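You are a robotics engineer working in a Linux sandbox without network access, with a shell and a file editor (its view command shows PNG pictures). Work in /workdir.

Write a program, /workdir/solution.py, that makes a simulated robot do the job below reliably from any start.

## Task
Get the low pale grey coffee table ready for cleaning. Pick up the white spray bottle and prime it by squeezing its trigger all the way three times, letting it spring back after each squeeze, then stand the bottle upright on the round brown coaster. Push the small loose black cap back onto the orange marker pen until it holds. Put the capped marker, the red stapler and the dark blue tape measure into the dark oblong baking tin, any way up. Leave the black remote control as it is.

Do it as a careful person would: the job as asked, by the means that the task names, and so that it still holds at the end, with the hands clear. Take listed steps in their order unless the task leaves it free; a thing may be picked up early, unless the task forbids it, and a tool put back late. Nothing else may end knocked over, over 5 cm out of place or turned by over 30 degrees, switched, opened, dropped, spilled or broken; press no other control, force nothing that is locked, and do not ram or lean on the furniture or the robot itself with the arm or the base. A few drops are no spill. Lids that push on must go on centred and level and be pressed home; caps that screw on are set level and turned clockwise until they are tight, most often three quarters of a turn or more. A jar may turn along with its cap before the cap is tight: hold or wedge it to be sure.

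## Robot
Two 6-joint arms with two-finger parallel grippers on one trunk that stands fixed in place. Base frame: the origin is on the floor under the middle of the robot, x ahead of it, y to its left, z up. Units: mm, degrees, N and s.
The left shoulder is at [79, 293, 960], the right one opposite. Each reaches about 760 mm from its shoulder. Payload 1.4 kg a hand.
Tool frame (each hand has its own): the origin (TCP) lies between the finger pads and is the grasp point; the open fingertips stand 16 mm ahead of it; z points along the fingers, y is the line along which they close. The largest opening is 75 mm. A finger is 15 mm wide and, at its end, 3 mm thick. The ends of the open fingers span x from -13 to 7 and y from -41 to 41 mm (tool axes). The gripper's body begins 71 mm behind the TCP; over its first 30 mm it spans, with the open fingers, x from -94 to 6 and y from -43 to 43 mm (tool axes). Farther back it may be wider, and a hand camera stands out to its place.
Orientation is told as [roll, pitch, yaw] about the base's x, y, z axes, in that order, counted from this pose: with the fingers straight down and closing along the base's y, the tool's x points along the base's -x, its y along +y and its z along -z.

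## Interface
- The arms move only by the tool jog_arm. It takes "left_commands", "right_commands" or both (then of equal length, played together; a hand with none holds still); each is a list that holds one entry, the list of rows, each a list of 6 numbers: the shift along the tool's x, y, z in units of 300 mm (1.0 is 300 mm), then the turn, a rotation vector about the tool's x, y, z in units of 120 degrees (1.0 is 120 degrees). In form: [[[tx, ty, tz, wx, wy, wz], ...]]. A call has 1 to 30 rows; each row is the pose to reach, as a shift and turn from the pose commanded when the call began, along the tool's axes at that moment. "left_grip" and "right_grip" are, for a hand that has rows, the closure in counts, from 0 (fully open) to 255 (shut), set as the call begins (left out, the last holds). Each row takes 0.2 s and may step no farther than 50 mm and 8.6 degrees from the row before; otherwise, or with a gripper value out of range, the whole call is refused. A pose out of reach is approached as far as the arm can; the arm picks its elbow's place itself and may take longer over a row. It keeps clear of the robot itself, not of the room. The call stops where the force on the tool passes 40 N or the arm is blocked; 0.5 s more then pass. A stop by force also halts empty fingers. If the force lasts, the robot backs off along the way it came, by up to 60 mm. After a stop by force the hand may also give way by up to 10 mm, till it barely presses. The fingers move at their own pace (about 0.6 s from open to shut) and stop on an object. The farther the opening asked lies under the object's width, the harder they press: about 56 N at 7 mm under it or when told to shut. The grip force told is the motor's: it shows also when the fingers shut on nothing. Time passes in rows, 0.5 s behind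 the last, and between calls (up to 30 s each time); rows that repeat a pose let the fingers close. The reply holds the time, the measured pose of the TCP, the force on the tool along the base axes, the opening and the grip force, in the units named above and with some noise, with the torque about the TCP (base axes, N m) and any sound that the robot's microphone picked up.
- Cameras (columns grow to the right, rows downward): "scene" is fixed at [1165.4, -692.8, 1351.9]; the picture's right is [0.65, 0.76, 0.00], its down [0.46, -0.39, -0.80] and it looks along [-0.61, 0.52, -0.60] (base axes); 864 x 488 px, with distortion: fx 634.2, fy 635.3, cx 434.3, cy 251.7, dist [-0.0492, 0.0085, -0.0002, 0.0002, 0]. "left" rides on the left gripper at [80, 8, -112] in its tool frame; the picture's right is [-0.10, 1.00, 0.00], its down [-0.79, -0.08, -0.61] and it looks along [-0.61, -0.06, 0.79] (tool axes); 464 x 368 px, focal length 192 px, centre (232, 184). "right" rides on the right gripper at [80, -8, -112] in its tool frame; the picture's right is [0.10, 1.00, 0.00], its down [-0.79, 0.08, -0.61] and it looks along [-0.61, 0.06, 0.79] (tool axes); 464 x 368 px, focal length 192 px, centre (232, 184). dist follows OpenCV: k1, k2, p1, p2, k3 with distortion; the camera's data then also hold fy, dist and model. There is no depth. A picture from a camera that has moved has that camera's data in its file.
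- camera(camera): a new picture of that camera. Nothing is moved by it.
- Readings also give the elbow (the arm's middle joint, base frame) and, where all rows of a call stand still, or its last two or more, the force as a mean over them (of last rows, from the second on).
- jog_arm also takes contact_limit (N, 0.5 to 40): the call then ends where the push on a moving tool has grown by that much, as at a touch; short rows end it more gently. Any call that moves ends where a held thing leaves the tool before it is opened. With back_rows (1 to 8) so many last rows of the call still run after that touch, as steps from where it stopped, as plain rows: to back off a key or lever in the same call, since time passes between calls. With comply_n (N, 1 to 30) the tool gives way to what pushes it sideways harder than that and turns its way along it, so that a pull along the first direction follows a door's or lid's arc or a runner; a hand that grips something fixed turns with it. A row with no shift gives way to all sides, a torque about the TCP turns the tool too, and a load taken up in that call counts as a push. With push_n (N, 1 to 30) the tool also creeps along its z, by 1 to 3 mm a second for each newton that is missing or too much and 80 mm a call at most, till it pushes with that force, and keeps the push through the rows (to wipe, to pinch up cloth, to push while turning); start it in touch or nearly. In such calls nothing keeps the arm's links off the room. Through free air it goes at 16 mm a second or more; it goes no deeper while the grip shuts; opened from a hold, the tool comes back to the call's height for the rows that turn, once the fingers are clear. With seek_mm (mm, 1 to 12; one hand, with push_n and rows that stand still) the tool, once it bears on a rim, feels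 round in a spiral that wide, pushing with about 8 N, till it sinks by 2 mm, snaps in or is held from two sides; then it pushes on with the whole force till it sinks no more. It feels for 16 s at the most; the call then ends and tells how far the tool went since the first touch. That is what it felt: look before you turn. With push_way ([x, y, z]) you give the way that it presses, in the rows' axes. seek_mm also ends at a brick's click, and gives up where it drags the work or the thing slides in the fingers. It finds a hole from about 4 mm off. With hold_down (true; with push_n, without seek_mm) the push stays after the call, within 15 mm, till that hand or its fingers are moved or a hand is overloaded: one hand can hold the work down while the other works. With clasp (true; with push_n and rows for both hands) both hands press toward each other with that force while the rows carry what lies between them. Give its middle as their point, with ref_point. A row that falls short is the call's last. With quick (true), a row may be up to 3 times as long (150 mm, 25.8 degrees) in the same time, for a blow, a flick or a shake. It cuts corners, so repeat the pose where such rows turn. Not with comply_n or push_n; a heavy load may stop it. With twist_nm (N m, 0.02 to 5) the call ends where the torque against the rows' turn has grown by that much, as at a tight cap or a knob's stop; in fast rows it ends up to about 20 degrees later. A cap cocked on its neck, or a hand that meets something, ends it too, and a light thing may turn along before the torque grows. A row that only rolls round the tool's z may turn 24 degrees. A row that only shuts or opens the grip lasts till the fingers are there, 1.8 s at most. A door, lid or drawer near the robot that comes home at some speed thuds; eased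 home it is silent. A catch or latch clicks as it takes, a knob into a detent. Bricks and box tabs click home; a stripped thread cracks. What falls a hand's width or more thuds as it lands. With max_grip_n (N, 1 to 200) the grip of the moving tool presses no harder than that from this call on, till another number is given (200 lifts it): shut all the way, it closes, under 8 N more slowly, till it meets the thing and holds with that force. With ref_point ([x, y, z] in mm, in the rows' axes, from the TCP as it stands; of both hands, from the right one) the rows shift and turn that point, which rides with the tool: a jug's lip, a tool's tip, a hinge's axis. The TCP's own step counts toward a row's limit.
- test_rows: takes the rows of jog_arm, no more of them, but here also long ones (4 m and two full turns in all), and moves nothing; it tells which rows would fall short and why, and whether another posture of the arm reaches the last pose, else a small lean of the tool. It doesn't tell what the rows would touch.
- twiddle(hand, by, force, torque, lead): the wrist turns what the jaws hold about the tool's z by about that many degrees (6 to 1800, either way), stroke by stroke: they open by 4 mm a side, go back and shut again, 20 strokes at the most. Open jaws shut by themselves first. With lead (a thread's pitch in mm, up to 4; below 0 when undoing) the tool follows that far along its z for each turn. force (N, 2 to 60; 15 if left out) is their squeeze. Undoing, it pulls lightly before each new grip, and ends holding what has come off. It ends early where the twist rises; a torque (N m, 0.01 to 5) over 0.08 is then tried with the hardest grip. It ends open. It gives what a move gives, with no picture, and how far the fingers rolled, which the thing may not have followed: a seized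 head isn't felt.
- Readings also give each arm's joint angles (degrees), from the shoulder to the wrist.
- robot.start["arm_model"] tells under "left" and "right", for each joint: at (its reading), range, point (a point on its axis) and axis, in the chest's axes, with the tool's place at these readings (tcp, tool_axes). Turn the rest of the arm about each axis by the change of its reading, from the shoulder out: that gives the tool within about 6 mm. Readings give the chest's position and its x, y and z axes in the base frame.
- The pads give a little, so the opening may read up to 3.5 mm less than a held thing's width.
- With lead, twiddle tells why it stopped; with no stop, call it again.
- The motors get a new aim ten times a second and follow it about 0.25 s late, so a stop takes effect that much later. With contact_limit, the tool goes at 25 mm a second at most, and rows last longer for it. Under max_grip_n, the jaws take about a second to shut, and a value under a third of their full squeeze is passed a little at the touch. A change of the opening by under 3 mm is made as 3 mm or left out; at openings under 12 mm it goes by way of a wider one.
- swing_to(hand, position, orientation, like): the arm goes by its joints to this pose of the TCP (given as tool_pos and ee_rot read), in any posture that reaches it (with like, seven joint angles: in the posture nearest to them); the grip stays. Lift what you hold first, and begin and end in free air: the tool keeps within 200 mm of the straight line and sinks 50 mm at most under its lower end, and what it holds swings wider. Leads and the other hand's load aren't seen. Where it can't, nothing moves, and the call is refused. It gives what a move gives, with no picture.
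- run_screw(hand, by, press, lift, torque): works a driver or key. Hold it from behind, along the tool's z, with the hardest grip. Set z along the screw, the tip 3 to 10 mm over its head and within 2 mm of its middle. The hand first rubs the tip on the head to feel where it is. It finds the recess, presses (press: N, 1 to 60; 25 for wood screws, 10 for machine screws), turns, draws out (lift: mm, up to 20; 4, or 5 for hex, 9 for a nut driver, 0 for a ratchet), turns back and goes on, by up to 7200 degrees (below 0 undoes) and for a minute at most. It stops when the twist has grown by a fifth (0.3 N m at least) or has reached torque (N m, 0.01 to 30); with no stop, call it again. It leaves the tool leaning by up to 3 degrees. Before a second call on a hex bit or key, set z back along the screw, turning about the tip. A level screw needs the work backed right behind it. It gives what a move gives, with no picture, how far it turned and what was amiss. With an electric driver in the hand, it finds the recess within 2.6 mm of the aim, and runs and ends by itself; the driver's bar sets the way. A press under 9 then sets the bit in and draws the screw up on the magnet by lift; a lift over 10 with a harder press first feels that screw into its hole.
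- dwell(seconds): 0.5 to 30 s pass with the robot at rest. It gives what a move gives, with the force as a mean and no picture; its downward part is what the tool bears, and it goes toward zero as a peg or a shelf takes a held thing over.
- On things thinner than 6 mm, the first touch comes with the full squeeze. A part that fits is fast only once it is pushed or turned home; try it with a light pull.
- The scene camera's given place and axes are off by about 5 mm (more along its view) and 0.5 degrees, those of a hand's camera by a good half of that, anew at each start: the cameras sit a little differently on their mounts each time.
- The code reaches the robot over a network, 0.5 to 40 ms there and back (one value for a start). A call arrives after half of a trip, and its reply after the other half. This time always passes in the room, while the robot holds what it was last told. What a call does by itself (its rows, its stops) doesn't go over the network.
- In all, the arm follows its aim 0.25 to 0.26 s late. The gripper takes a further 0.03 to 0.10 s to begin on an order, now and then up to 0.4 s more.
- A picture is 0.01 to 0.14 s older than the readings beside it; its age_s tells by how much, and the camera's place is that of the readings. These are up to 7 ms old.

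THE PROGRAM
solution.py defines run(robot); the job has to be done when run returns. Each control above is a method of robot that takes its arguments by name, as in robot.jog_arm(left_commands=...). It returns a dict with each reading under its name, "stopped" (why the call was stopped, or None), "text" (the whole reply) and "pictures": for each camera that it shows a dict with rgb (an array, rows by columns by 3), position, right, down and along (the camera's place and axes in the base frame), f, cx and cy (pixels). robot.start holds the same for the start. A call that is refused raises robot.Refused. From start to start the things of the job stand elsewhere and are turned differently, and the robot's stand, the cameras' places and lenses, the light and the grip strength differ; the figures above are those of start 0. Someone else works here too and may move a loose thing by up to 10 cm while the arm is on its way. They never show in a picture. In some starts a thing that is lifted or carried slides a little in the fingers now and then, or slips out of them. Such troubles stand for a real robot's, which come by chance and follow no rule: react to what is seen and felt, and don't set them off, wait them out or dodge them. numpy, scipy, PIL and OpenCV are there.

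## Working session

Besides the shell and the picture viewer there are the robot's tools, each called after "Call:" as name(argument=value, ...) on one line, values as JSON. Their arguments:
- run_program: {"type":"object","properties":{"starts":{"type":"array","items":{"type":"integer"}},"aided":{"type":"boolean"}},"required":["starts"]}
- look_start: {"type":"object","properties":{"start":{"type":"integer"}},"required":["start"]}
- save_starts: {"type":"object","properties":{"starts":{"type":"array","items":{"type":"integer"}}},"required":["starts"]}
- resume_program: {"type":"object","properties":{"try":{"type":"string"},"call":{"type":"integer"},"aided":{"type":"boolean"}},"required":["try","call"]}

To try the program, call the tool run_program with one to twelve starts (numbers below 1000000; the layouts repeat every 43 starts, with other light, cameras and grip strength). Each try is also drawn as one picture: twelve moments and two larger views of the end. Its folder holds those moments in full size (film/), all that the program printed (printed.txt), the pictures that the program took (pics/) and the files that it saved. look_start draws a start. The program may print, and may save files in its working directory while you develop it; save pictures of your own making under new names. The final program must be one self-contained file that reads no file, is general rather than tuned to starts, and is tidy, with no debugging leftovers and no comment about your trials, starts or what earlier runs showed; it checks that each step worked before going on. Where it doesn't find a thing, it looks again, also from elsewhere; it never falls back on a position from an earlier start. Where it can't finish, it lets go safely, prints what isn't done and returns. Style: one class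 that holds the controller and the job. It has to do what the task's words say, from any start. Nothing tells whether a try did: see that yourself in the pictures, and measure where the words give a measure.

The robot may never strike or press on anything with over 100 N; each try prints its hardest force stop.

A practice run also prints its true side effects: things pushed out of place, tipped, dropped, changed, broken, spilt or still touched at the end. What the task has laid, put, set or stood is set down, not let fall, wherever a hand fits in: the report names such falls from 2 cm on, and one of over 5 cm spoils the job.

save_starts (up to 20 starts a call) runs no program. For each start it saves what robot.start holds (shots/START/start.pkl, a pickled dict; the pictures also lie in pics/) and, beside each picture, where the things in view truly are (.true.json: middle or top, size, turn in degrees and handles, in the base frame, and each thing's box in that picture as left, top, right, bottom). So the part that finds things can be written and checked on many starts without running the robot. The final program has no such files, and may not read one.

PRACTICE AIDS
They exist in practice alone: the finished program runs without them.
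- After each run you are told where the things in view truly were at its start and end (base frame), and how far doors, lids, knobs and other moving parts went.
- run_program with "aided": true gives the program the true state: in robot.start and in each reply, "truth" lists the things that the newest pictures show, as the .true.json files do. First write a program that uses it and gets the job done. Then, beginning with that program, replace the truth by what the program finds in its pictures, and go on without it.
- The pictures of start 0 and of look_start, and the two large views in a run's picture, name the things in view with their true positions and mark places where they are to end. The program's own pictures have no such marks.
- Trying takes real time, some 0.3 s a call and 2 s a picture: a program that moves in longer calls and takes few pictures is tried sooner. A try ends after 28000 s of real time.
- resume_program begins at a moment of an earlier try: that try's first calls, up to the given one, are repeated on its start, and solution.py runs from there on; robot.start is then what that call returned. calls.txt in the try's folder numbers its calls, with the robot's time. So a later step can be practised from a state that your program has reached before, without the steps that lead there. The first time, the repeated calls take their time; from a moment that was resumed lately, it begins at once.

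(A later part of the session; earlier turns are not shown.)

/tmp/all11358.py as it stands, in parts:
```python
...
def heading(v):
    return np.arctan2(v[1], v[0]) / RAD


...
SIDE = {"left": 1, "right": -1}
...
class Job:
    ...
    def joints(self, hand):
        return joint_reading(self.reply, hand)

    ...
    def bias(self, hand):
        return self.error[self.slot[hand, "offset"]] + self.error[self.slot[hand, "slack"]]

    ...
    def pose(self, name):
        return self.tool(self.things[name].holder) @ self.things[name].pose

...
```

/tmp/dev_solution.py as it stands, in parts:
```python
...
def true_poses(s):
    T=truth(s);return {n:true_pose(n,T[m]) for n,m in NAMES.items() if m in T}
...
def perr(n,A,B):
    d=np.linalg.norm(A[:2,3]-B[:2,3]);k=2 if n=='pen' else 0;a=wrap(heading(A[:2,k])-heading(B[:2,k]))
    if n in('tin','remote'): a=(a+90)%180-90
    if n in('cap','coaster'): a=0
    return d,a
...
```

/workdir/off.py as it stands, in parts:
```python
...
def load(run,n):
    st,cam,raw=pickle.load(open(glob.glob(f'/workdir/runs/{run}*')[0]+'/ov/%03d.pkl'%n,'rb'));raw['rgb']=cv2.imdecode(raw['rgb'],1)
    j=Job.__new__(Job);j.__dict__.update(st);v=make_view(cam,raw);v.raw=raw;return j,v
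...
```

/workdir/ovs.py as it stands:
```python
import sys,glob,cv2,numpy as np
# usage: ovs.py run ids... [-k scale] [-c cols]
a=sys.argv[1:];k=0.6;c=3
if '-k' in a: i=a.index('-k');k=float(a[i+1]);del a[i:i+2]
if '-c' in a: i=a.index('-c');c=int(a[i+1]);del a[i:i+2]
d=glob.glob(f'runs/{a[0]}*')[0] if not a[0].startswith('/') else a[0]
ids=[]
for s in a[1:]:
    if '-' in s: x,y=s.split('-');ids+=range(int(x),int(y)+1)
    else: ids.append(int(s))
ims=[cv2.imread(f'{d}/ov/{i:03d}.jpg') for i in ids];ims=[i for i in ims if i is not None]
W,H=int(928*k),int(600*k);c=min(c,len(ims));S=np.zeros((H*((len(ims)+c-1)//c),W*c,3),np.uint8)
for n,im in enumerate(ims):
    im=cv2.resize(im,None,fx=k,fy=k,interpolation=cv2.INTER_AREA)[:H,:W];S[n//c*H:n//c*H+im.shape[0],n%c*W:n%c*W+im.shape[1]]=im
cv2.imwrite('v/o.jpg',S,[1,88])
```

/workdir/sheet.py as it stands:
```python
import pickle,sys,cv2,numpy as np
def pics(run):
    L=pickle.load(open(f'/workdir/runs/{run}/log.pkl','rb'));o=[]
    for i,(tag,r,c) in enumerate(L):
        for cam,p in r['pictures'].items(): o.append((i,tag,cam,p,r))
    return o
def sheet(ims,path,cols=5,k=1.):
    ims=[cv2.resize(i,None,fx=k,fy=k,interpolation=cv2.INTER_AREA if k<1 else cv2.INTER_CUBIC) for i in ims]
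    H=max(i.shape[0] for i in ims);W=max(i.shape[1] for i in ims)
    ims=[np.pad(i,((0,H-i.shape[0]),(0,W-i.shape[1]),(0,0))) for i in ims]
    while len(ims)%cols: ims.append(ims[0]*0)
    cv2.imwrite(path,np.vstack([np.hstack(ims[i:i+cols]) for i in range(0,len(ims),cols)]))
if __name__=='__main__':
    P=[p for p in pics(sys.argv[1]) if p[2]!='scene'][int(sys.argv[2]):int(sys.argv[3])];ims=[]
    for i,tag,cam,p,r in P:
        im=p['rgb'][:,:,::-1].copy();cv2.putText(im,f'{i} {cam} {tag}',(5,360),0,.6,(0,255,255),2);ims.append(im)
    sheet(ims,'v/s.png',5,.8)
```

View /workdir/v/o.jpg

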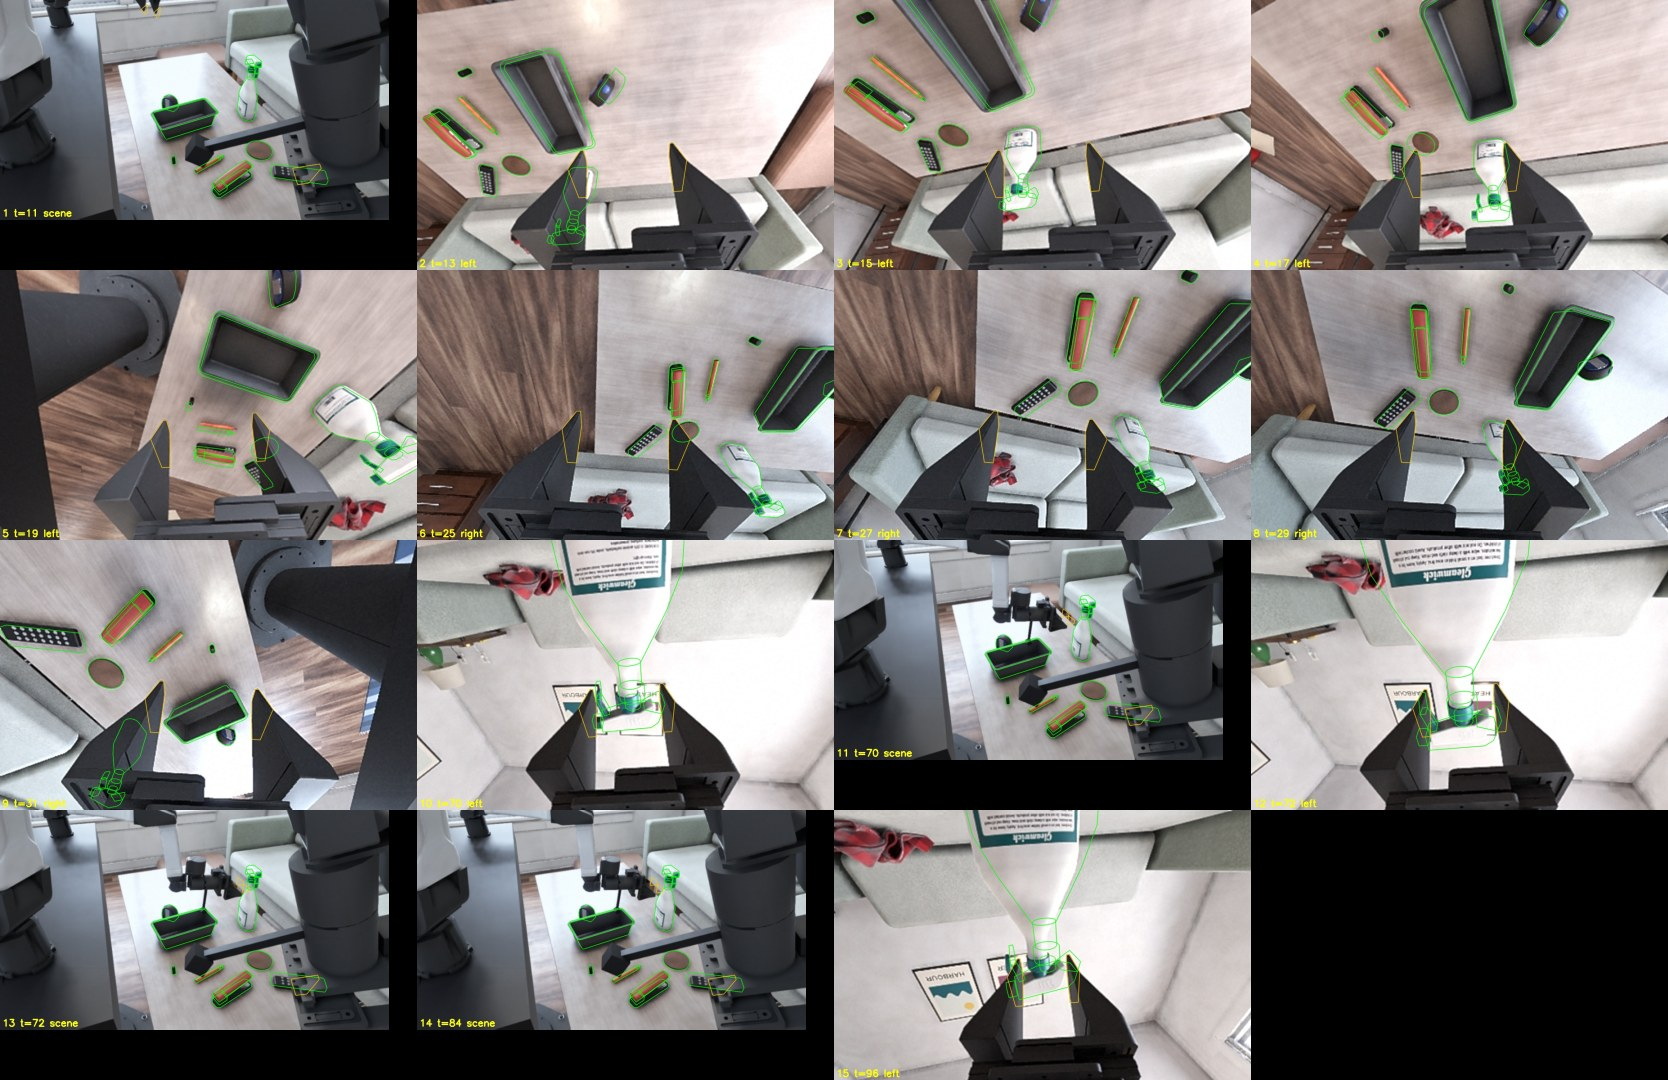

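```bash
cd /workdir && cat src/d_vision*
```

```text
# Pictures: the outlines of the shapes are laid on colour maps and fitted to edges.

COLOURS = ["red", "orange", "teal", "blue", "brown", "dark"]
Outline = namedtuple("Outline", "points pixels normals colours depths share")
Fit = namedtuple("Fit", "twist weight pull quality shown surprise")


def make_view(camera, picture):
    """A picture freed from distortion, with one map for each colour."""
    focal = np.array([picture["f"], picture.get("fy", picture["f"])])
    centre = np.array([picture["cx"], picture["cy"]]) - 0.5
    rgb = picture["rgb"].astype(np.float32)
    if "dist" in picture:
        lens = np.array([[focal[0], 0, centre[0]], [0, focal[1], centre[1]], [0, 0, 1]])
        rgb = cv2.undistort(rgb, lens, np.array(picture["dist"], float))
    rgb = cv2.GaussianBlur(rgb, (0, 0), 0.6)
    light = rgb.mean(axis=2)
    logs = np.log(rgb + 8)
    warm, yellow = logs[..., 0] - logs[..., 1], logs[..., 1] - logs[..., 2]
    pale = (abs(warm - 0.06) < 0.15) & (abs(yellow) < 0.12) & (light > 95) & (light < 240)
    if pale.sum() > 500:
        warm, yellow = warm - np.median(warm[pale]), yellow - np.median(yellow[pale])
    hue = yellow / np.maximum(warm, 0.05)
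    dim = -np.log(light + 12) / 0.7
    maps = [ramp(warm, 0.12, 0.4) * ramp(hue, 0.3, 0.15),
            ramp(warm, 0.15, 0.42) * ramp(hue, 0.15, 0.3),
            ramp(-warm, 0.2, 0.5) * ramp(-yellow, 0.35, 0.2),
            ramp(-yellow, 0.12, 0.35),
            ramp(warm + yellow, 0.02, 0.2) * ramp(warm, 0.5, 0.35) * 0.6 + 0.6 * dim,
            dim]
    plain = ramp(np.hypot(warm, yellow), 0.2, 0.1) * ramp(light, 60, 90)
    given = shift(*picture["position"])
    given[:3, :3] = Rotation.from_matrix(
        np.c_[picture["right"], picture["down"], picture["along"]]).as_matrix()
    return SimpleNamespace(camera=camera, given=given, focal=focal, centre=centre, rgb=rgb,
                           maps=np.array(maps, np.float32), pale=plain,
                           size=np.array(light.shape[::-1]))


def project(view, points):
    """The pixels of points given in the camera's axes."""
    return points[..., :2] / np.maximum(points[..., 2:], 1) * view.focal + view.centre


def sample(image, pixels):
    grid = pixels.astype(np.float32)
    return cv2.remap(image, grid[..., 0], grid[..., 1], cv2.INTER_LINEAR,
                     borderMode=cv2.BORDER_REPLICATE)


def ray_span(part, eye, points, margin):
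    """Where the rays from the eye (0) through the points (1) enter and leave a widened part."""
    start = part.planes[:, :3] @ eye + part.planes[:, 3] - margin
    rate = (points - eye) @ part.planes[:, :3].T
    cross = -start / np.where(rate == 0, 1e-9, rate)
    return (np.where(rate < 0, cross, -np.inf).max(axis=1),
            np.where(rate >= 0, cross, np.inf).min(axis=1))


def outline(view, shape, seen, count=90):
    """Samples along the visible outlines of a shape's coloured parts."""
    eye, rims = inverse(seen)[:3, 3], []
    for part in shape:
        points = carry(seen, part.points)
        if part.colour in COLOURS and points[:, 2].min() > 25:
            pixels = project(view, points)
            corners = cv2.convexHull(pixels.astype(np.float32), returnPoints=False)[:, 0]
            corners = np.r_[corners, corners[0]]
            sides = np.diff(pixels[corners], axis=0)
            rims.append((part, corners, sides, np.r_[0, np.linalg.norm(sides, axis=1).cumsum()]))
    step = max(1.5, sum(run[-1] for *_, run in rims) / count)
    found = [(np.zeros((0, 3)), np.zeros((0, 2)), np.zeros(0, int), np.zeros(0))]
    for part, corners, sides, run in rims:
        along = np.arange(step / 2, run[-1], step)
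        points = np.array([np.interp(along, run, c) for c in part.points[corners].T]).T
        normals = unit(sides[np.searchsorted(run, along) - 1] @ [[0, -1], [1, 0]])
        free = np.ones(len(along), bool)
        for other in shape:
            if other is not part:
                enter, leave = ray_span(other, eye, points, 0.4 if other.colour else 1.5)
                free &= (enter > leave) | ((enter > 1) & (other.colour != part.colour))
        rim = project(view, carry(seen, part.points[corners])).astype(np.float32)
        depth = np.clip(0.7 * cv2.contourArea(rim) / run[-1], 1.5, 7)
        found.append((points[free], normals[free],
                      np.full(free.sum(), COLOURS.index(part.colour)), np.full(free.sum(), depth)))
    points, normals, colours, depths = map(np.concatenate, zip(*found))
    share = len(points) * step / max(sum(run[-1] for *_, run in rims), 1)
    return Outline(points, project(view, carry(seen, points)), normals, colours, depths, share)


def look_up(view, maps, layers, pixels):
    x, y = np.moveaxis(np.clip(np.rint(pixels), 0, view.size - 1).astype(int), -1, 0)
    return maps[layers, y, x]


def best_shift(view, rim, clear, radius, most=13, hopeful=False):
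    """The shift in the picture at which an outline has most contrast, and that contrast.

    If hopeful, a strong colour also counts where it may be covered.
    """
    steps = np.linspace(-radius, radius, 2 * int(min(radius / rim.depths.min(), most) + 1) + 1)
    shifts = np.stack(np.meshgrid(steps, steps), axis=-1).reshape(-1, 1, 2)
    pixels, across = rim.pixels + shifts, rim.normals * rim.depths[:, None]
    contrast = (look_up(view, view.maps, rim.colours, pixels - across)
                - look_up(view, view.maps, rim.colours, pixels + across))
    usable = look_up(view, clear[None], 0, pixels)
    usable |= hopeful & (contrast > 0.15) & (rim.colours < COLOURS.index("brown"))
    scores = np.where(usable, np.clip(contrast, -0.3, 0.8), 0.15).mean(axis=1)
    scores -= 0.03 * np.linalg.norm(shifts[:, 0], axis=1) / radius
    return shifts[scores.argmax(), 0], scores.max()


def find_edges(view, rim, reach):
    """How far outside each sample its edge lies, and how plain that edge is."""
    steps = np.arange(-reach - 2, reach + 2.1, 0.5)
    lines = rim.pixels[:, None] + steps[:, None] * rim.normals[:, None]
    rgb = sample(view.rgb, lines)
    change = rgb[:, :-2] - rgb[:, 2:]
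    # Shading on the pen is stronger than its outline, except in hue.
    sharp = np.where(rim.colours[:, None] == COLOURS.index("orange"),
                     np.maximum(change @ [1.5, -1.5, 0], 0), np.linalg.norm(change, axis=2))
    before, here, after = sharp[:, 2:-4], sharp[:, 3:-3], sharp[:, 4:-2]
    colour = np.zeros(lines.shape[:2])
    for layer in np.unique(rim.colours):
        colour[rim.colours == layer] = sample(view.maps[layer], lines[rim.colours == layer])
    plain = ramp(colour[:, :-8] - colour[:, 8:], 0.05, 0.35) * ramp(here, 3, 14)
    steps = steps[4:-4]
    score = plain * np.sqrt(here) * (here >= before) * (here >= after)
    best = np.arange(len(score)), (score / (1 + (steps / reach) ** 2)).argmax(axis=1)
    bend = np.minimum(before[best] - 2 * here[best] + after[best], -1e-6)
    fine = np.clip(0.25 * (before[best] - after[best]) / bend, -0.25, 0.25)
    return steps[best[1]] + fine, plain[best] * (score[best] > 0)


def pixel_rates(view, rim, seen):
    """How fast each sample moves outward with each part of the thing's twist."""
    points = carry(seen, rim.points)
    flat = rim.normals * view.focal / points[:, 2:]
    rates = np.c_[flat, -(flat * points[:, :2]).sum(axis=1) / points[:, 2]] @ seen[:3, :3]
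    return np.c_[np.cross(rim.points, rates) * RAD, rates]


def fit_shape(view, shape, expected, spread, clear, name=None):
    """Fits a shape to a picture, from a pose with the given covariance.

    The picture's own evidence on the twist is returned as an information
    matrix (weight) and vector (pull). None if too little of the thing shows,
    or if it is too small for how roughly its place is known.
    """
    rim = outline(view, shape, expected)
    if len(rim.points) < 12:
        return None
    rates = pixel_rates(view, rim, expected)
    radius = 2 + 2.5 * np.sqrt((rates @ spread * rates).sum(axis=1).max())
    if radius > 14 * rim.depths.max():
        return None
    moved = rim.normals @ best_shift(view, rim, clear, radius, hopeful=True)[0]
    twist = spread @ np.linalg.solve(np.eye(6) + rates.T @ rates @ spread / 50,
                                     rates.T @ moved / 50)
    shape, roughness = EDGES.get(name, shape), ROUGHNESS.get(name, 0.4)
    slop = np.diag(np.r_[[0.3] * 3, [roughness] * 3] ** 2)
    for reach in np.maximum(rim.depths.max() * np.array([1.6, 1.2, 0.8, 0.5, 0]), 2).round():
        seen = expected @ from_twist(twist)
        rim = outline(view, shape, seen)
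        usable = look_up(view, clear[None], 0, rim.pixels)
        if usable.sum() < 8:
            return None
        shown = usable.mean() * min(rim.share / 0.38, 1) ** 2
        rim = Outline(*(field[usable] for field in rim[:-1]), rim.share)
        offsets, plain = find_edges(view, rim, reach)
        rates = np.c_[pixel_rates(view, rim, seen), np.ones(len(plain))]
        wanted, misses = offsets + rates[:, :6] @ twist, offsets
        scale = 0.5 + roughness * view.focal[0] / seen[2, 3]
        for scale in np.maximum(scale, np.multiply(reach, (0.7, 0.5, 0.35))):
            weights = plain / (1 + (misses / scale) ** 2) ** 2 / scale**2
            both = rates.T * weights @ np.c_[rates, wanted]
            # The seventh unknown is how much blur widens the whole outline.
            both = both[:6] - np.outer(both[:6, 6], both[6]) / (both[6, 6] + 1 / 0.25**2)
            both = np.linalg.solve(np.eye(6) + both[:, :6] @ slop, both)
            weight, pull = both[:, :6], both[:, 7]
            loose = np.linalg.solve(np.eye(6) + weight @ spread, pull)
            twist = spread @ loose
            misses = wanted - rates[:, :6] @ (twist + slop @ loose)
    quality = np.mean(plain * (abs(misses) < 1.3 * scale))
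    return Fit(twist, weight, pull, quality, shown, loose @ twist)


def is_sound(fit, least_shown=0.3):
    """Whether a fit can be trusted; the less of a thing shows, the better it has to be."""
    return bool(fit and fit.shown >= least_shown and fit.quality > 0.8 - 0.25 * fit.shown
                and fit.surprise < 20)


def clear_of(view, covers):
    """The pixels outside the parts (in the camera's axes), each widened by its margin."""
    hidden = np.ones(view.size[::-1], np.uint8)
    hidden[3:-3, 3:-3] = 0
    for part, margin in covers:
        front, behind = part.points[part.points[:, 2] > 15], part.points[part.points[:, 2] <= 15]
        if len(front):
            share = (front[:, None, 2:] - 15) / (front[:, None, 2:] - behind[:, 2:])
            cuts = (front[:, None] + share * (behind - front[:, None])).reshape(-1, 3)
            hull = cv2.convexHull(np.rint(project(view, np.vstack([front, cuts]))).astype(np.int32))
            width = 2 * (1.5 + margin * view.focal[0] / max(part.centre[2], 100))
            cv2.fillConvexPoly(hidden, hull, 1)
            cv2.polylines(hidden, [hull], True, 1, int(width))
    return hidden == 0


def blobs(view, eye, part, clear, near, within):
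    """The likeliest places (x, y) of a part: blobs of its colour and size, at its height."""
    cell = 4
    grid = np.stack(np.meshgrid(np.arange(100, 840, cell), np.arange(-720, 720, cell),
                                [part.centre[2]]), axis=-1)[:, :, 0]
    seen = carry(inverse(eye), grid)
    pixels = np.clip(project(view, seen), -10, 2000)
    usable = sample(clear.astype(np.float32), pixels) * (seen[..., 2] > 40).astype(np.float32)
    colour = sample(view.maps[COLOURS.index(part.colour)], pixels)
    pale = sample(view.pale, pixels)
    colour = np.tanh(1.3 * (colour - np.sum(colour * pale * usable) / (np.sum(pale * usable) + 1)))
    size = 0.25 * np.sqrt(np.ptp(part.points[:, :2], axis=0).prod()) / cell
    inner = (cv2.GaussianBlur(colour * usable, (0, 0), size)
             / np.maximum(cv2.GaussianBlur(usable, (0, 0), size), 1e-4))
    inner[(usable < 0.5) | (np.linalg.norm(grid[..., :2] - near, axis=2) > within)] = -np.inf
    peaks = np.argwhere((inner == maximum_filter(inner, int(3 * size) + 5)) & (inner > -np.inf))
    round_it = np.rint(peaks[:, None] + ring(0, 1.15 * part.radius / cell + 1)[:, :2]).astype(int)
    round_it = tuple(np.moveaxis(np.clip(round_it, 0, np.array(inner.shape) - 1), -1, 0))
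    share = usable[round_it] / (usable[round_it].sum(axis=1, keepdims=True) + 4)
    contrast = np.clip(inner[tuple(peaks.T)][:, None] - colour[round_it], -0.5, 1)
    scores = (contrast * share).sum(axis=1)
    if part.centre[2] < TABLE + 100:
        scores *= ramp((pale[round_it] * share).sum(axis=1), 0.15, 0.6)
    return [grid[(*peaks[i],)][:2] for i in np.argsort(-scores) if scores[i] > 0.04]


def on_table(name, pose, slide, spin):
    """The covariance of a thing that may slide on the table, and spin about its main part."""
    hub = carry(pose, main_part(name).centre)
    rates = lever(shift(*hub[:2], TABLE), pose)
    return rates * np.array([0.2, 0.2, spin, slide, slide, 0.3]) ** 2 @ rates.T


def in_hand(pose):
    """The covariance of a thing that may slide and pivot between the fingers."""
    rates = lever(np.eye(4), pose)
    return rates * np.array([1, 5, 1.5, 3, 0.4, 3]) ** 2 @ rates.T


def likeness(view, name, expected, fit, clear):
    """How much (0 to 1) a fitted outline looks like a thing."""
    seen = expected @ from_twist(fit.twist)
    rim = outline(view, SHAPES[name], seen)
    if not len(rim.points):
        return 0
    return 0.5 * fit.quality + 0.65 * best_shift(view, rim, clear, 0.3)[1]


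def support(name, pose, spread, sights):
    """How much some sights (a view, its camera's pose, its clear pixels) speak for a pose."""
    total = 0
    for view, eye, clear in sights:
        fit = fit_shape(view, SHAPES[name], inverse(eye) @ pose, spread, clear, name)
        if fit and fit.shown > 0.4:
            total += fit.shown * (likeness(view, name, inverse(eye) @ pose, fit, clear) - 0.6)
    return total


def shows_blue(view, rim):
    middle = rim.pixels.mean(axis=0)
    inside = middle + np.multiply.outer(np.arange(0, 1, 0.1), rim.pixels - middle)
    return (look_up(view, view.maps, COLOURS.index("blue"), inside) > 0.4).mean() > 0.015


def guesses(view, eye, clear, name, rest, near, within):
    """Rough poses for a thing that rests in a given way, the likeliest first."""
    back, main, found = inverse(eye), placed(rest, [main_part(name)])[0], []
    stands = abs(rest[2, 2]) > 0.9
    stands_round = stands and name in ("cap", "coaster")
    if name == "tape" and not stands:
        main = placed(shift(z=15), [main])[0]._replace(colour="blue")
    for place in blobs(view, eye, main, clear, near, within)[:16 if stands_round else 3]:
        for yaw in range(0, 1 if stands_round else 360, 15):
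            pose = shift(*place) @ turn(Z, yaw) @ shift(*-main.centre[:2]) @ rest
            rim = outline(view, SHAPES[name], back @ pose, 40)
            if len(rim.points) >= 12:
                rates = pixel_rates(view, rim, back @ pose)
                radius = 2 + 0.3 * np.ptp(rim.pixels, axis=0).max() / (1 + (name == "bottle"))
                moved, contrast = best_shift(view, rim, clear, radius, 5)
                spread = on_table(name, pose, 100, 0.1)
                twist = spread @ np.linalg.solve(np.eye(6) + rates.T @ rates @ spread,
                                                 rates.T @ rim.normals @ moved)
                found.append((contrast, pose @ from_twist(twist)))
    return [pose for _, pose in sorted(found, key=lambda entry: -entry[0])]


def search(view, eye, clear, name, rests, near, within):
    """How well (0 to 1) and where a thing that rests in one of the given ways fits a picture."""
    shape, back, found = SHAPES[name], inverse(eye), [(0, None)]
    for rest in rests:
        for pose in guesses(view, eye, clear, name, rest, near, within)[:8]:
            spread = on_table(name, pose, 6, 8) + np.diag([1, 1, 1, 4, 4, 4])
            fit = fit_shape(view, shape, back @ pose, spread, clear, name)
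            if fit and fit.shown > 0.5:
                score = likeness(view, name, back @ pose, fit, clear)
                pose = pose @ from_twist(fit.twist)
                if name == "tape" and score:
                    score *= shows_blue(view, outline(view, shape, back @ pose))
                found.append((score, settled(name, pose)))
    return max(found, key=lambda entry: entry[0])
```

Call:
save_starts(starts=[907,908])

```text
shots/907: start.pkl, pics/000_scene.true.json, pics/000_right.true.json, pics/000_left.true.json
shots/908: start.pkl, pics/000_scene.true.json, pics/000_right.true.json, pics/000_left.true.json
```

```bash
cd /workdir && python ovs.py 059_start907 10 12 3 4 -k 0.9 -c 2
```

```text
(no output)
```

View /workdir/v/o.jpg

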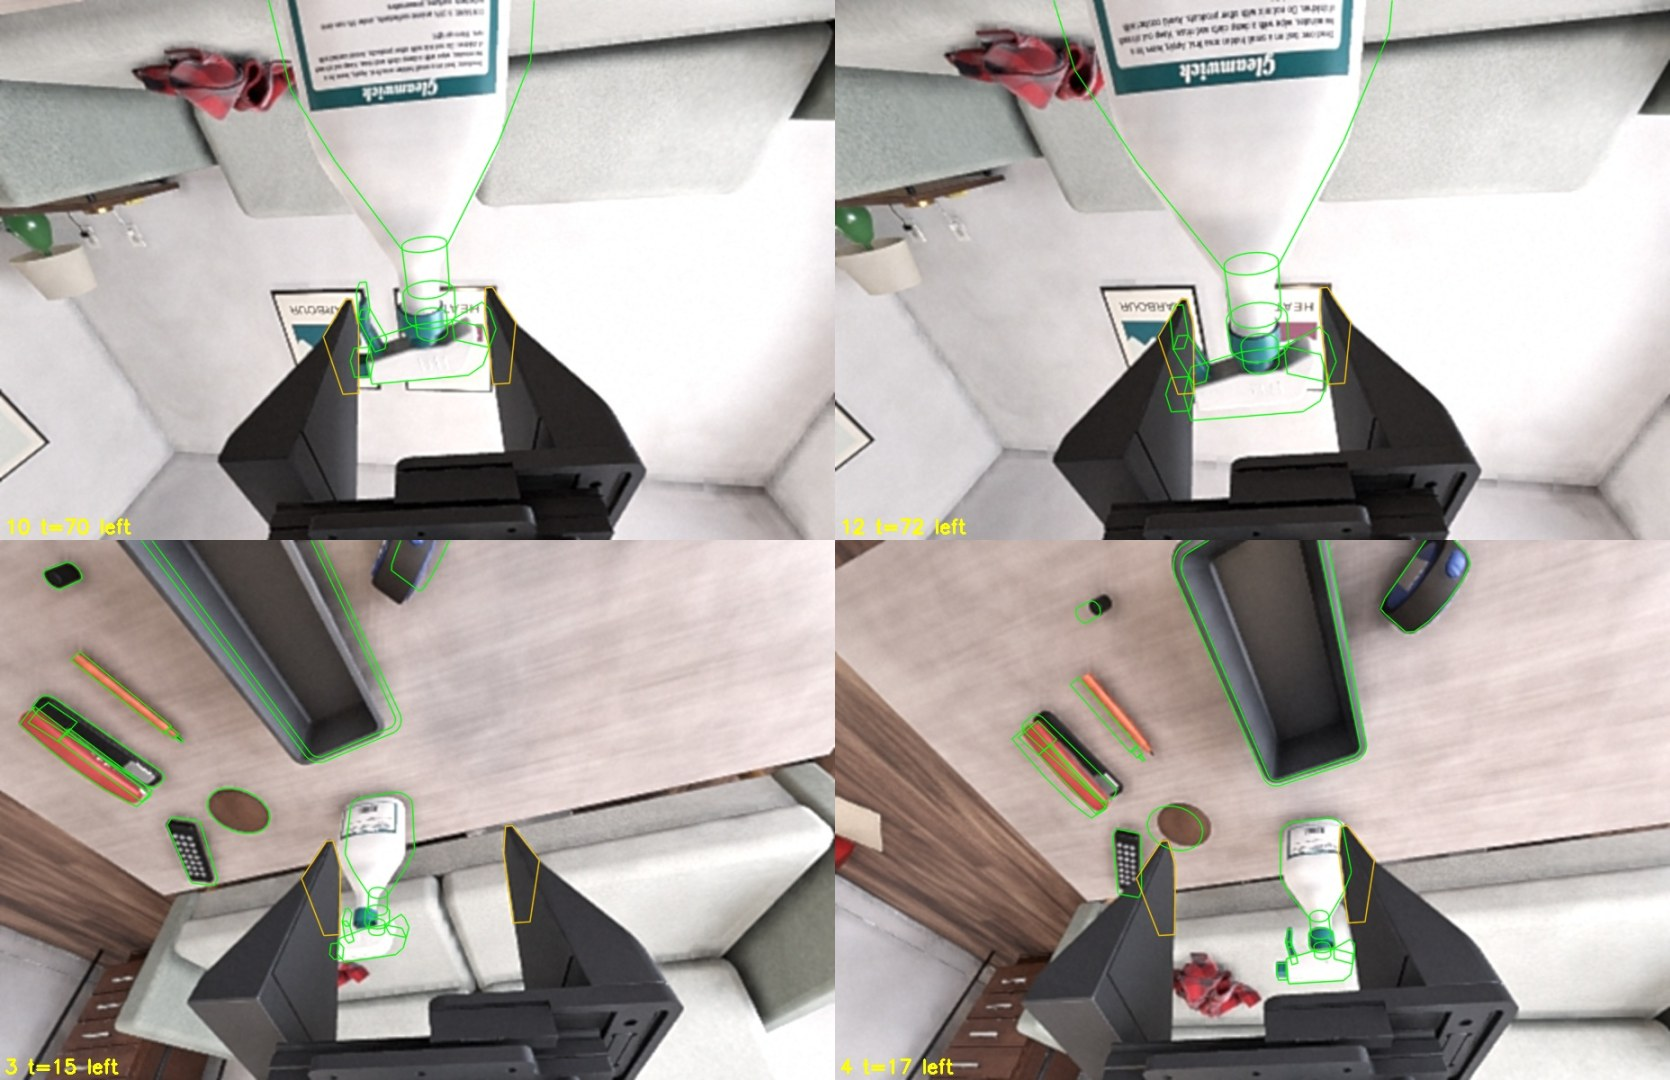

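```bash
cd /workdir && cat > t_907.py <<'E'
from off import *
T=true_poses(907)
for n in (9,10,12,14,16):
    j,v=load('059_start907',n)
    print(n,v.camera,'trunk',j.error[j.slot['trunk']].round(1),'scene',j.error[j.slot['scene','mount']].round(1))
    print('  L off',j.bias('left').round(1),'mount',j.error[j.slot['left','mount']].round(1),'R off',j.bias('right').round(1),j.joints('left').round())
    print('  ',{k:(j.pose(k)[:2,3]-T[k][:2,3]).round().tolist()+[round(perr(k,j.pose(k),T[k])[1])] for k in j.things if k in T})
print(T['bottle'][:3,3],heading(T['bottle'][:2,0]))
E
timeout 200 python t_907.py; cat dev.py hooks.py | head -60
```

```text
9 right trunk [ 0.9 -0.8 -2.7  3.5  8.  -6.8] scene [ 0.5 -0.3  0.8  2.6  7.9  1.6]
  L off [ 2.6 -5.4  7.2 -4.1  0.2  0.9] mount [-0.4  0.1 -0.1 -2.1 -5.1 -4.9] R off [ 1.7 -0.1 -1.5 -0.3 -2.5 -2.9] [ 30.  20. 116.  25.  -0.   0.]
   {'bottle': [5.0, 19.0, 0], 'stapler': [-2.0, 15.0, 0], 'pen': [-1.0, 16.0, -3], 'coaster': [-2.0, 14.0, 0], 'tin': [4.0, 24.0, 0], 'tape': [2.0, 27.0, 0], 'cap': [-1.0, 16.0, 0]}
10 left trunk [ 0.9 -0.5 -2.8  3.8  8.8 -5.9] scene [ 0.5 -0.3  0.8  2.5  7.8  1.5]
  L off [ 2.6 -5.7  7.4 -4.2  0.2  0.8] mount [-0.4  0.1 -0.1 -2.1 -5.1 -4.9] R off [ 1.6 -0.2 -1.8 -0.1 -2.5 -3. ] [-18.  97.  83. -82. -12.  -3.]
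   {'bottle': [5.0, 19.0, 1], 'stapler': [-2.0, 15.0, 0], 'pen': [-1.0, 16.0, -3], 'coaster': [-2.0, 14.0, 0], 'tin': [4.0, 24.0, 0], 'tape': [2.0, 27.0, 0], 'cap': [-1.0, 16.0, 0]}
12 left trunk [ 0.9 -0.5 -2.7  3.8  8.7 -5.9] scene [ 0.5 -0.3  0.8  2.5  7.9  1.5]
  L off [ 2.6 -5.7  7.4 -4.2  0.2  0.8] mount [-0.4  0.1 -0.1 -2.1 -5.1 -4.9] R off [ 1.6 -0.2 -1.8 -0.1 -2.5 -3. ] [-17. 100.  72. -74. -11.  -3.]
   {'bottle': [4.0, 16.0, 1], 'stapler': [-1.0, 15.0, 0], 'pen': [-1.0, 16.0, -3], 'coaster': [-2.0, 14.0, 0], 'tin': [4.0, 24.0, 0], 'tape': [1.0, 27.0, 0], 'cap': [-1.0, 16.0, 0]}
14 scene trunk [ 0.9 -0.5 -2.7  3.8  8.6 -5.9] scene [ 0.5 -0.3  0.8  2.4  7.9  1.5]
  L off [ 2.6 -5.7  7.4 -4.2  0.2  0.8] mount [-0.4  0.1 -0.1 -2.1 -5.1 -4.9] R off [ 1.6 -0.2 -1.8 -0.1 -2.5 -3. ] [-17.  98.  76. -76. -11.  -2.]
   {'bottle': [4.0, 16.0, 1], 'stapler': [-1.0, 15.0, 0], 'pen': [-1.0, 16.0, -3], 'coaster': [-2.0, 14.0, 0], 'tin': [4.0, 24.0, 0], 'tape': [1.0, 27.0, 0], 'cap': [-1.0, 16.0, 0]}
16 scene trunk [ 0.9 -0.5 -2.7  3.8  8.6 -5.9] scene [ 0.4 -0.3  0.8  2.4  7.7  1.3]
  L off [ 2.6 -5.7  7.4 -4.2  0.2  0.8] mount [-0.4  0.1 -0.1 -2.1 -5.1 -4.9] R off [ 1.6 -0.2 -1.8 -0.1 -2.5 -3. ] [-27.  96.  77. -74. -38.  -6.]
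   {'bottle': [4.0, 16.0, 3], 'stapler': [-1.0, 15.0, 0], 'pen': [-1.0, 16.0, -3], 'coaster': [-2.0, 15.0, 0], 'tin': [4.0, 24.0, 0], 'tape': [1.0, 27.0, 0], 'cap': [-1.0, 16.0, 0]}
[699. 135. 452.] 83.0
import sys,pickle,json,os,glob,time
VERBOSE=[0]
def LOG(*a):
    if VERBOSE[0]: print(*a)
def SHOW(*a): pass
def SAVE(*a): pass
def source(): return ''.join(open(f).read() for f in sorted(glob.glob('/workdir/src/*.py')))
open(f'/tmp/all{os.getpid()}.py','w').write(source());exec(compile(source(),f'/tmp/all{os.getpid()}.py','exec'))
np.set_printoptions(precision=2,suppress=True,linewidth=170,legacy='1.25')
exec(open('/workdir/devtools.py').read())
import pickle,json,os,sys,time,traceback,copy
_log=[];_n=[0];JOB=[None];_state=[None]
def LOG(*a):
    j=JOB[0]
    with open('log.txt','a') as f: print('%6.1f'%(j.reply['t'] if j else 0),*a,file=f)
def SAVE(n,o):
    pickle.dump([(r,{k:(v.astype(np.uint8) if k=='rgb' else v) for k,v in vars(w).items() if k in('camera',)},w.raw) for r,w in o] if n=='shots' else o,open(n+'.pkl','wb'))
def STATE(j): return copy.deepcopy({k:v for k,v in vars(j).items() if k not in('robot',)}|{'reply':{k:v for k,v in j.reply.items() if k!='pictures'}})
def SHOW(j,view,tag=''):
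    _n[0]+=1;os.makedirs('ov',exist_ok=True);cv2.imwrite('ov/%03d.jpg'%_n[0],overlay(j,view,'%d t=%.0f %s %s'%(_n[0],j.reply['t'],view.camera,tag)));LOG('PIC',_n[0],view.camera)
    pickle.dump((_state[0],view.camera,{**view.raw,'rgb':cv2.imencode('.png',view.raw['rgb'])[1]}),open('ov/%03d.pkl'%_n[0],'wb'))
    tr={t['name']:t for t in view.truth or []}
    if tr and any(t.holder for t in j.things.values()): LOG('truth',{m:(tr[m]['centre'],tr[m].get('yaw'),tr[m].get('tilt')) for n,m in NAMES.items() if m in tr and n in j.things and j.things[n].holder})
class Counted:
    def __init__(s,r): s.r=r;s.n=0;s.start=r.start;s.Refused=r.Refused
    def __getattr__(s,k):
        def f(**a):
            s.n+=1;r=getattr(s.r,k)(**a)
            for l in r['text'].split('\n'):
                if any(w in l for w in('sound','click','thud','microphone','heard')): LOG('SOUND',l)
            return r
        return f
def CHECK(j,name):
    pickle.dump(STATE(j),open(name+'.state','wb'));LOG('CHECKPOINT',name,'call',j.robot.n)
def RESUME(robot,run,name):
    j=Job.__new__(Job);j.__dict__.update(pickle.load(open(f'/workdir/runs/{run}/{name}.state','rb')));j.robot=Counted(robot);JOB[0]=j;return j
def install():
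    np.set_printoptions(precision=2,suppress=True,linewidth=200,legacy='1.25')
    init=Job.__init__;study=Job.study
    def init2(s,robot): init(s,Counted(robot));JOB[0]=s
    Job.__init__=init2
    def study2(s,view,*a,**k): _state[0]=STATE(s);return study(s,view,*a,**k)
    Job.study=study2
    def picture(s,camera):
        r=s.robot.camera(camera=camera);v=make_view(camera,r['pictures'][camera]);v.raw=r['pictures'][camera];v.truth=r.get('truth');return v
    Job.picture=picture
```

```bash
cd /workdir && sed -n 1,80p runs/059_start907/log.txt | cut -c1-130 | grep -v None; grep -E "sightings|elect|outcome" runs/059_start907/log.txt | cut -c1-200
```

```text
   3.3 glide left 2.1 0.1
   8.4 glide right 1.1 0.2
  11.3 seek scene bottle 0.98 (array([707., 156., 452.]), 84)
  11.3 match scene bottle (0.97, 1.0, 0.1)
  11.3 seek scene stapler 0.88 (array([ 477., -167.,  452.]), -165)
  11.3 match scene stapler (0.92, 0.85, 0.2)
  11.3 seek scene pen 0.26 (array([817., 602., 459.]), -83)
  11.3 seek scene coaster 0.57 (array([535., 283., 452.]), 4)
  11.3 seek scene tin 0.83 (array([421., 167., 452.]), 7)
  11.3 match scene tin (1.0, 0.7, 1.7)
  13.3 match left fingers (1.0, 1.0, 2.9)
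  13.3 match left tin (0.57, 0.99, 0.4)
  13.3 match left stapler (0.79, 1.0, 5.1)
  13.3 seek left pen 1.0 (array([439., -73., 459.]), 15)
  13.3 match left pen (0.98, 1.0, 0.1)
  13.3 seek left coaster 1.0 (array([630., -70., 452.]), 0)
  13.3 match left coaster (0.95, 1.0, 0.7)
  15.2 match left fingers (0.97, 1.0, 0.1)
  15.2 match left tin (0.35, 0.67, 2.9)
  15.2 match left coaster (1.0, 1.0, 3.9)
  15.2 match left bottle (0.09, 0.79, 0.0)
  15.2 match left stapler (0.77, 1.0, 1.1)
  15.2 match left pen (1.0, 1.0, 0.2)
  15.2 match left tin (0.39, 0.68, 0.3)
  15.2 match left bottle (0.11, 0.65, 0.3)
  15.2 nib 1.0 0.92 0.08
  17.0 match left fingers (0.95, 1.0, 0.1)
  17.0 match left tin (0.81, 0.79, 19.8)
  17.0 match left coaster (0.09, 0.85, 0.2)
  17.0 match left bottle (0.8, 1.0, 3.1)
  17.0 match left stapler (0.05, 1.0, 0.6)
  17.0 match left pen (0.0, 1.0, 0.0)
  17.0 match left coaster (0.1, 0.86, 0.1)
  17.0 match left stapler (0.05, 1.0, 0.6)
  17.0 match left pen (0.0, 1.0, 0.0)
  19.4 match left fingers (1.0, 1.0, 0.0)
  19.4 match left tin (0.84, 1.0, 7.6)
  19.4 match left coaster (0.01, 0.21, 0.0)
  19.4 match left bottle (0.72, 1.0, 2.1)
  19.4 match left stapler (0.04, 1.0, 0.0)
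  19.4 match left pen (0.0, 1.0, 0.0)
  19.4 match left coaster (0.02, 0.18, 0.0)
  19.4 match left stapler (0.04, 1.0, 0.0)
  19.4 match left pen (0.0, 1.0, 0.0)
  25.1 match right fingers (0.8, 1.0, 2.3)
  25.1 match right coaster (0.35, 0.75, 12.0)
  26.9 match right fingers (0.96, 1.0, 2.2)
  26.9 match right coaster (1.0, 1.0, 1.5)
  26.9 match right bottle (0.8, 0.39, 0.1)
  26.9 match right stapler (0.9, 1.0, 1.9)
  26.9 match right pen (0.82, 1.0, 11.9)
  26.9 match right tin (0.98, 0.69, 7.5)
  26.9 nib 0.86 0.83 0.11
  28.7 match right fingers (0.97, 1.0, 0.0)
  28.7 match right tin (0.99, 1.0, 6.6)
  28.7 match right coaster (1.0, 1.0, 9.1)
  28.7 match right stapler (0.72, 1.0, 1.1)
  28.7 match right pen (1.0, 1.0, 3.8)
  28.7 nib 0.99 0.9 0.19
  31.1 match right fingers (1.0, 1.0, 0.0)
  31.1 match right tin (0.96, 1.0, 8.1)
  31.1 match right coaster (1.0, 1.0, 3.1)
  31.1 match right stapler (0.75, 1.0, 0.6)
  31.1 match right pen (0.99, 1.0, 1.2)
  31.1 nib 0.99 0.89 0.25
  31.1 sightings {'bottle': 4, 'stapler': 6, 'tin': 7, 'pen': 5, 'coaster': 5}
  11.3 match scene tin (0.98, 0.73, 1.7)
  11.3 match scene bottle (0.97, 1.0, 0.3)
  31.1 sightings {'bottle': 4, 'stapler': 6, 'tin': 7, 'pen': 5, 'coaster': 5}
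  31.1 sightings {'bottle': 5, 'stapler': 7, 'tin': 8, 'pen': 6, 'coaster': 6}
  31.1 elect bottle [(1.04, 702.0, 156.0, 84), (0.87, 711.0, 158.0, 81), (0.31, 719.0, 168.0, 86)]
  31.1 elect stapler [(2.38, 472.0, -166.0, -165), (1.48, 461.0, -163.0, -164), (2.21, 475.0, -158.0, -165), (2.17, 475.0, -149.0, -165)]
  31.1 elect pen [(2.94, 436.0, -68.0, 15), (2.12, 426.0, -69.0, 14), (2.89, 440.0, -53.0, 15)]
  31.1 elect coaster [(2.55, 632.0, -68.0, -1), (2.3, 619.0, -68.0, 0), (2.22, 639.0, -63.0, 0)]
  31.1 elect tin [(1.27, 421.0, 172.0, 6), (1.11, 408.0, 152.0, 6), (1.9, 426.0, 164.0, -174), (0.01, 393.0, 172.0, 7), (1.83, 420.0, 164.0, 6)]
  31.1 elect tape [(-0.5, 391.0, 320.0, -153), (0.35, 390.0, 297.0, -46), (0.73, 396.0, 302.0, 130), (1.06, 401.0, 311.0, -50), (1.07, 402.0, 319.0, 132), (-0.02, 396.0, 328.0, 136)]
  31.1 elect remote [(0.57, 679.0, -212.0, 61), (1.12, 689.0, -214.0, 59), (0.85, 698.0, -211.0, 61)]
  31.1 elect cap [(0.99, 312.0, -18.0, -1), (2.4, 320.0, -17.0, 0), (-0.44, 325.0, -1.0, 0)]
  31.1 sightings {'bottle': 5, 'stapler': 7, 'pen': 6, 'coaster': 6, 'tin': 8, 'tape': 4, 'remote': 2, 'cap': 6}
  34.8 outcome 57 8
```

```bash
cd /workdir && cat > t_off.py <<'E'
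from off import *
R=[];N=[]
for d in sorted(glob.glob('runs/0[45]*_start*')):
    f=d+'/leavebottle.state';g=d+'/primebottle.state'
    if not os.path.exists(f) or not os.path.exists(g) or d<'runs/047': continue
    a=pickle.load(open(f,'rb'));b=pickle.load(open(g,'rb'));s=a['slot']
    R.append([a['error'][s[k]] for k in ('trunk',('scene','mount'),('left','offset'),('right','offset'),('left','mount'),('right','mount'))]+[(a['error']-b['error'])[s[h,'offset']] for h in SIDE]);N.append(d[5:])
R=np.array(R);print(len(R))
for i,k in enumerate(('trunk','scene','Loff','Roff','Lm','Rm','dL','dR')): print(k,'mean',R[:,i].mean(0),'sd',R[:,i].std(0),'max',abs(R[:,i]).max(0))
for n,r in zip(N,R):
    if abs(r[2:4,1:3]).max()>2.6 or abs(r[6:]).max()>2: print(n,r[2],r[3],r[6],r[7])
E
timeout 300 python t_off.py; ls runs/*/shots.pkl | wc -l; ls shots | wc -l; cat t_dig.py
```

```text
76
trunk mean [-0.01 -1.05 -0.1  -0.81  0.4  -2.77] sd [0.2  0.34 1.41 8.4  6.48 3.12] max [ 0.57  1.8   3.69 20.32 19.62  8.58]
scene mean [ 0.05  0.09 -0.13 -0.61  0.72 -2.27] sd [0.35 0.29 0.38 4.24 5.44 6.93] max [ 0.96  0.9   0.96 17.01 16.28 21.06]
Loff mean [ 0.39  0.57  0.43 -0.03  0.09  0.77] sd [1.6  0.59 0.92 2.27 1.63 2.52] max [4.22 2.04 3.62 5.61 4.19 8.28]
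Roff mean [-0.25  0.52  0.23  0.14 -0.1   0.21] sd [1.47 0.52 0.67 2.11 1.62 1.95] max [3.41 1.49 1.89 5.9  4.69 5.52]
Lm mean [-0.1   0.01 -0.03 -0.09 -1.23  0.26] sd [0.23 0.21 0.16 2.04 1.93 3.28] max [0.62 0.6  0.44 6.13 5.83 7.48]
Rm mean [-0.04 -0.   -0.    0.05 -1.73  0.55] sd [0.19 0.17 0.16 1.7  1.73 3.77] max [0.48 0.48 0.39 4.73 5.68 8.7 ]
dL mean [-0.41  0.56 -0.28 -0.11 -0.24 -0.17] sd [0.54 0.73 1.05 0.91 0.27 0.37] max [2.01 2.31 3.57 2.65 1.1  1.46]
dR mean [-0.02  0.44  0.03 -0.25  0.28  0.11] sd [0.45 0.79 0.86 0.84 0.27 0.29] max [1.74 2.02 2.31 2.4  1.05 1.03]
050_start81 [-0.39  0.26  1.66 -1.03 -1.58  3.99] [ 0.52  1.13 -0.2   0.36  0.38 -0.06] [-2.01  1.44 -2.36  0.15 -0.69 -0.76] [-1.74 -1.39  1.59 -1.    0.74 -0.12]
051_start860 [ 2.24  0.36  1.05  2.96 -0.3   2.55] [ 0.89  0.17  0.15  0.49 -1.03  4.66] [-0.82  0.44 -0.11 -0.3  -0.36 -1.08] [ 0.48  1.57 -2.15  1.04  0.49  0.35]
051_start863 [ 2.17  0.93  0.54 -1.99  0.2  -0.78] [ 1.71  0.81 -0.2  -5.37  0.5   0.55] [ 0.08  1.4   1.14 -2.45 -0.12 -0.01] [ 0.42  1.43  0.36 -1.72  0.43  0.26]
055_start874 [ 3.    1.31  1.05  2.41 -3.49  1.18] [ 3.07 -0.48  1.23 -3.63 -1.03 -0.42] [-0.54  2.13 -3.57  1.86 -1.1  -0.12] [-0.1   2.02  0.64 -2.12 -0.35 -0.1 ]
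055_start880 [-1.21 -0.96  1.45 -2.52 -0.47 -0.06] [-2.56 -0.41  0.47  2.33 -2.05  2.28] [-0.06 -1.75  2.44 -1.43 -0.2   0.23] [ 0.35 -1.85  2.16 -0.87  0.35  0.41]
056_start889 [-0.95  0.24  0.63  1.14 -3.59  1.79] [-1.01  0.5   0.59  1.01 -2.98 -0.73] [-0.53  1.09 -2.8   2.65 -0.14  0.02] [-0.16 -0.82  0.39  0.43  0.64  0.18]
058_start897 [ 4.22  0.92 -0.01  3.97  4.09 -3.11] [ 1.43 -0.53  1.36 -1.9   0.37  2.1 ] [-1.46  1.21 -2.36  1.6  -0.73 -1.46] [-0.23  1.38 -0.34 -0.29  0.16 -0.24]
058_start905 [ 0.77  0.81  0.11  0.18 -0.21 -1.37] [ 0.81  0.3   0.79 -1.83  2.1  -0.35] [-0.16  2.31 -1.62 -0.5  -0.   -0.  ] [ 0.12  1.77 -0.51 -1.12  0.77 -0.09]
058_start906 [ 2.2   1.11 -0.   -1.44  0.44 -0.5 ] [ 1.88  0.6   0.35 -5.9   0.71  0.78] [-0.18  1.66  0.41 -1.83 -0.36 -0.32] [ 0.67  1.27  0.95 -2.4   0.42  0.44]
059_start907 [ 1.8  -1.1   3.62 -4.67  0.46  1.68] [ 0.1   1.23 -1.19 -2.19 -2.33 -2.95] [-0.07  0.02 -0.12 -0.04 -0.03 -0.01] [-0.09  0.04 -0.03  0.03  0.01  0.03]
059_start917 [ 1.97  2.04 -1.24  4.74 -3.47  0.84] [ 2.98 -0.38  1.75 -3.74 -0.52  0.27] [-0.48 -0.14 -1.1   1.25 -0.33  0.1 ] [ 0.06 -0.81  2.31 -1.39 -0.1   0.49]
183
54
from off import *
import sys
for run in sys.argv[1:]:
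    n,j,S=shots(run);T=true_poses(n);t=time.time();L=[]
    import dev;dev.LOG=None
    j.digest.__func__.__globals__['LOG']=lambda *a: L.append(a) if a[0] in('elect',) else None
    j.digest(S)
    print(run,'%.0fs'%(time.time()-t),' '.join('%s %s'%(k,'%.1f/%.0f(%d)'%(*perr(k,j.pose(k),T[k]),j.things[k].sightings) if k in j.things else 'MISSING') for k in T))
    for a in L:
        if len(a[2])!=1: print('   ',*a)
```

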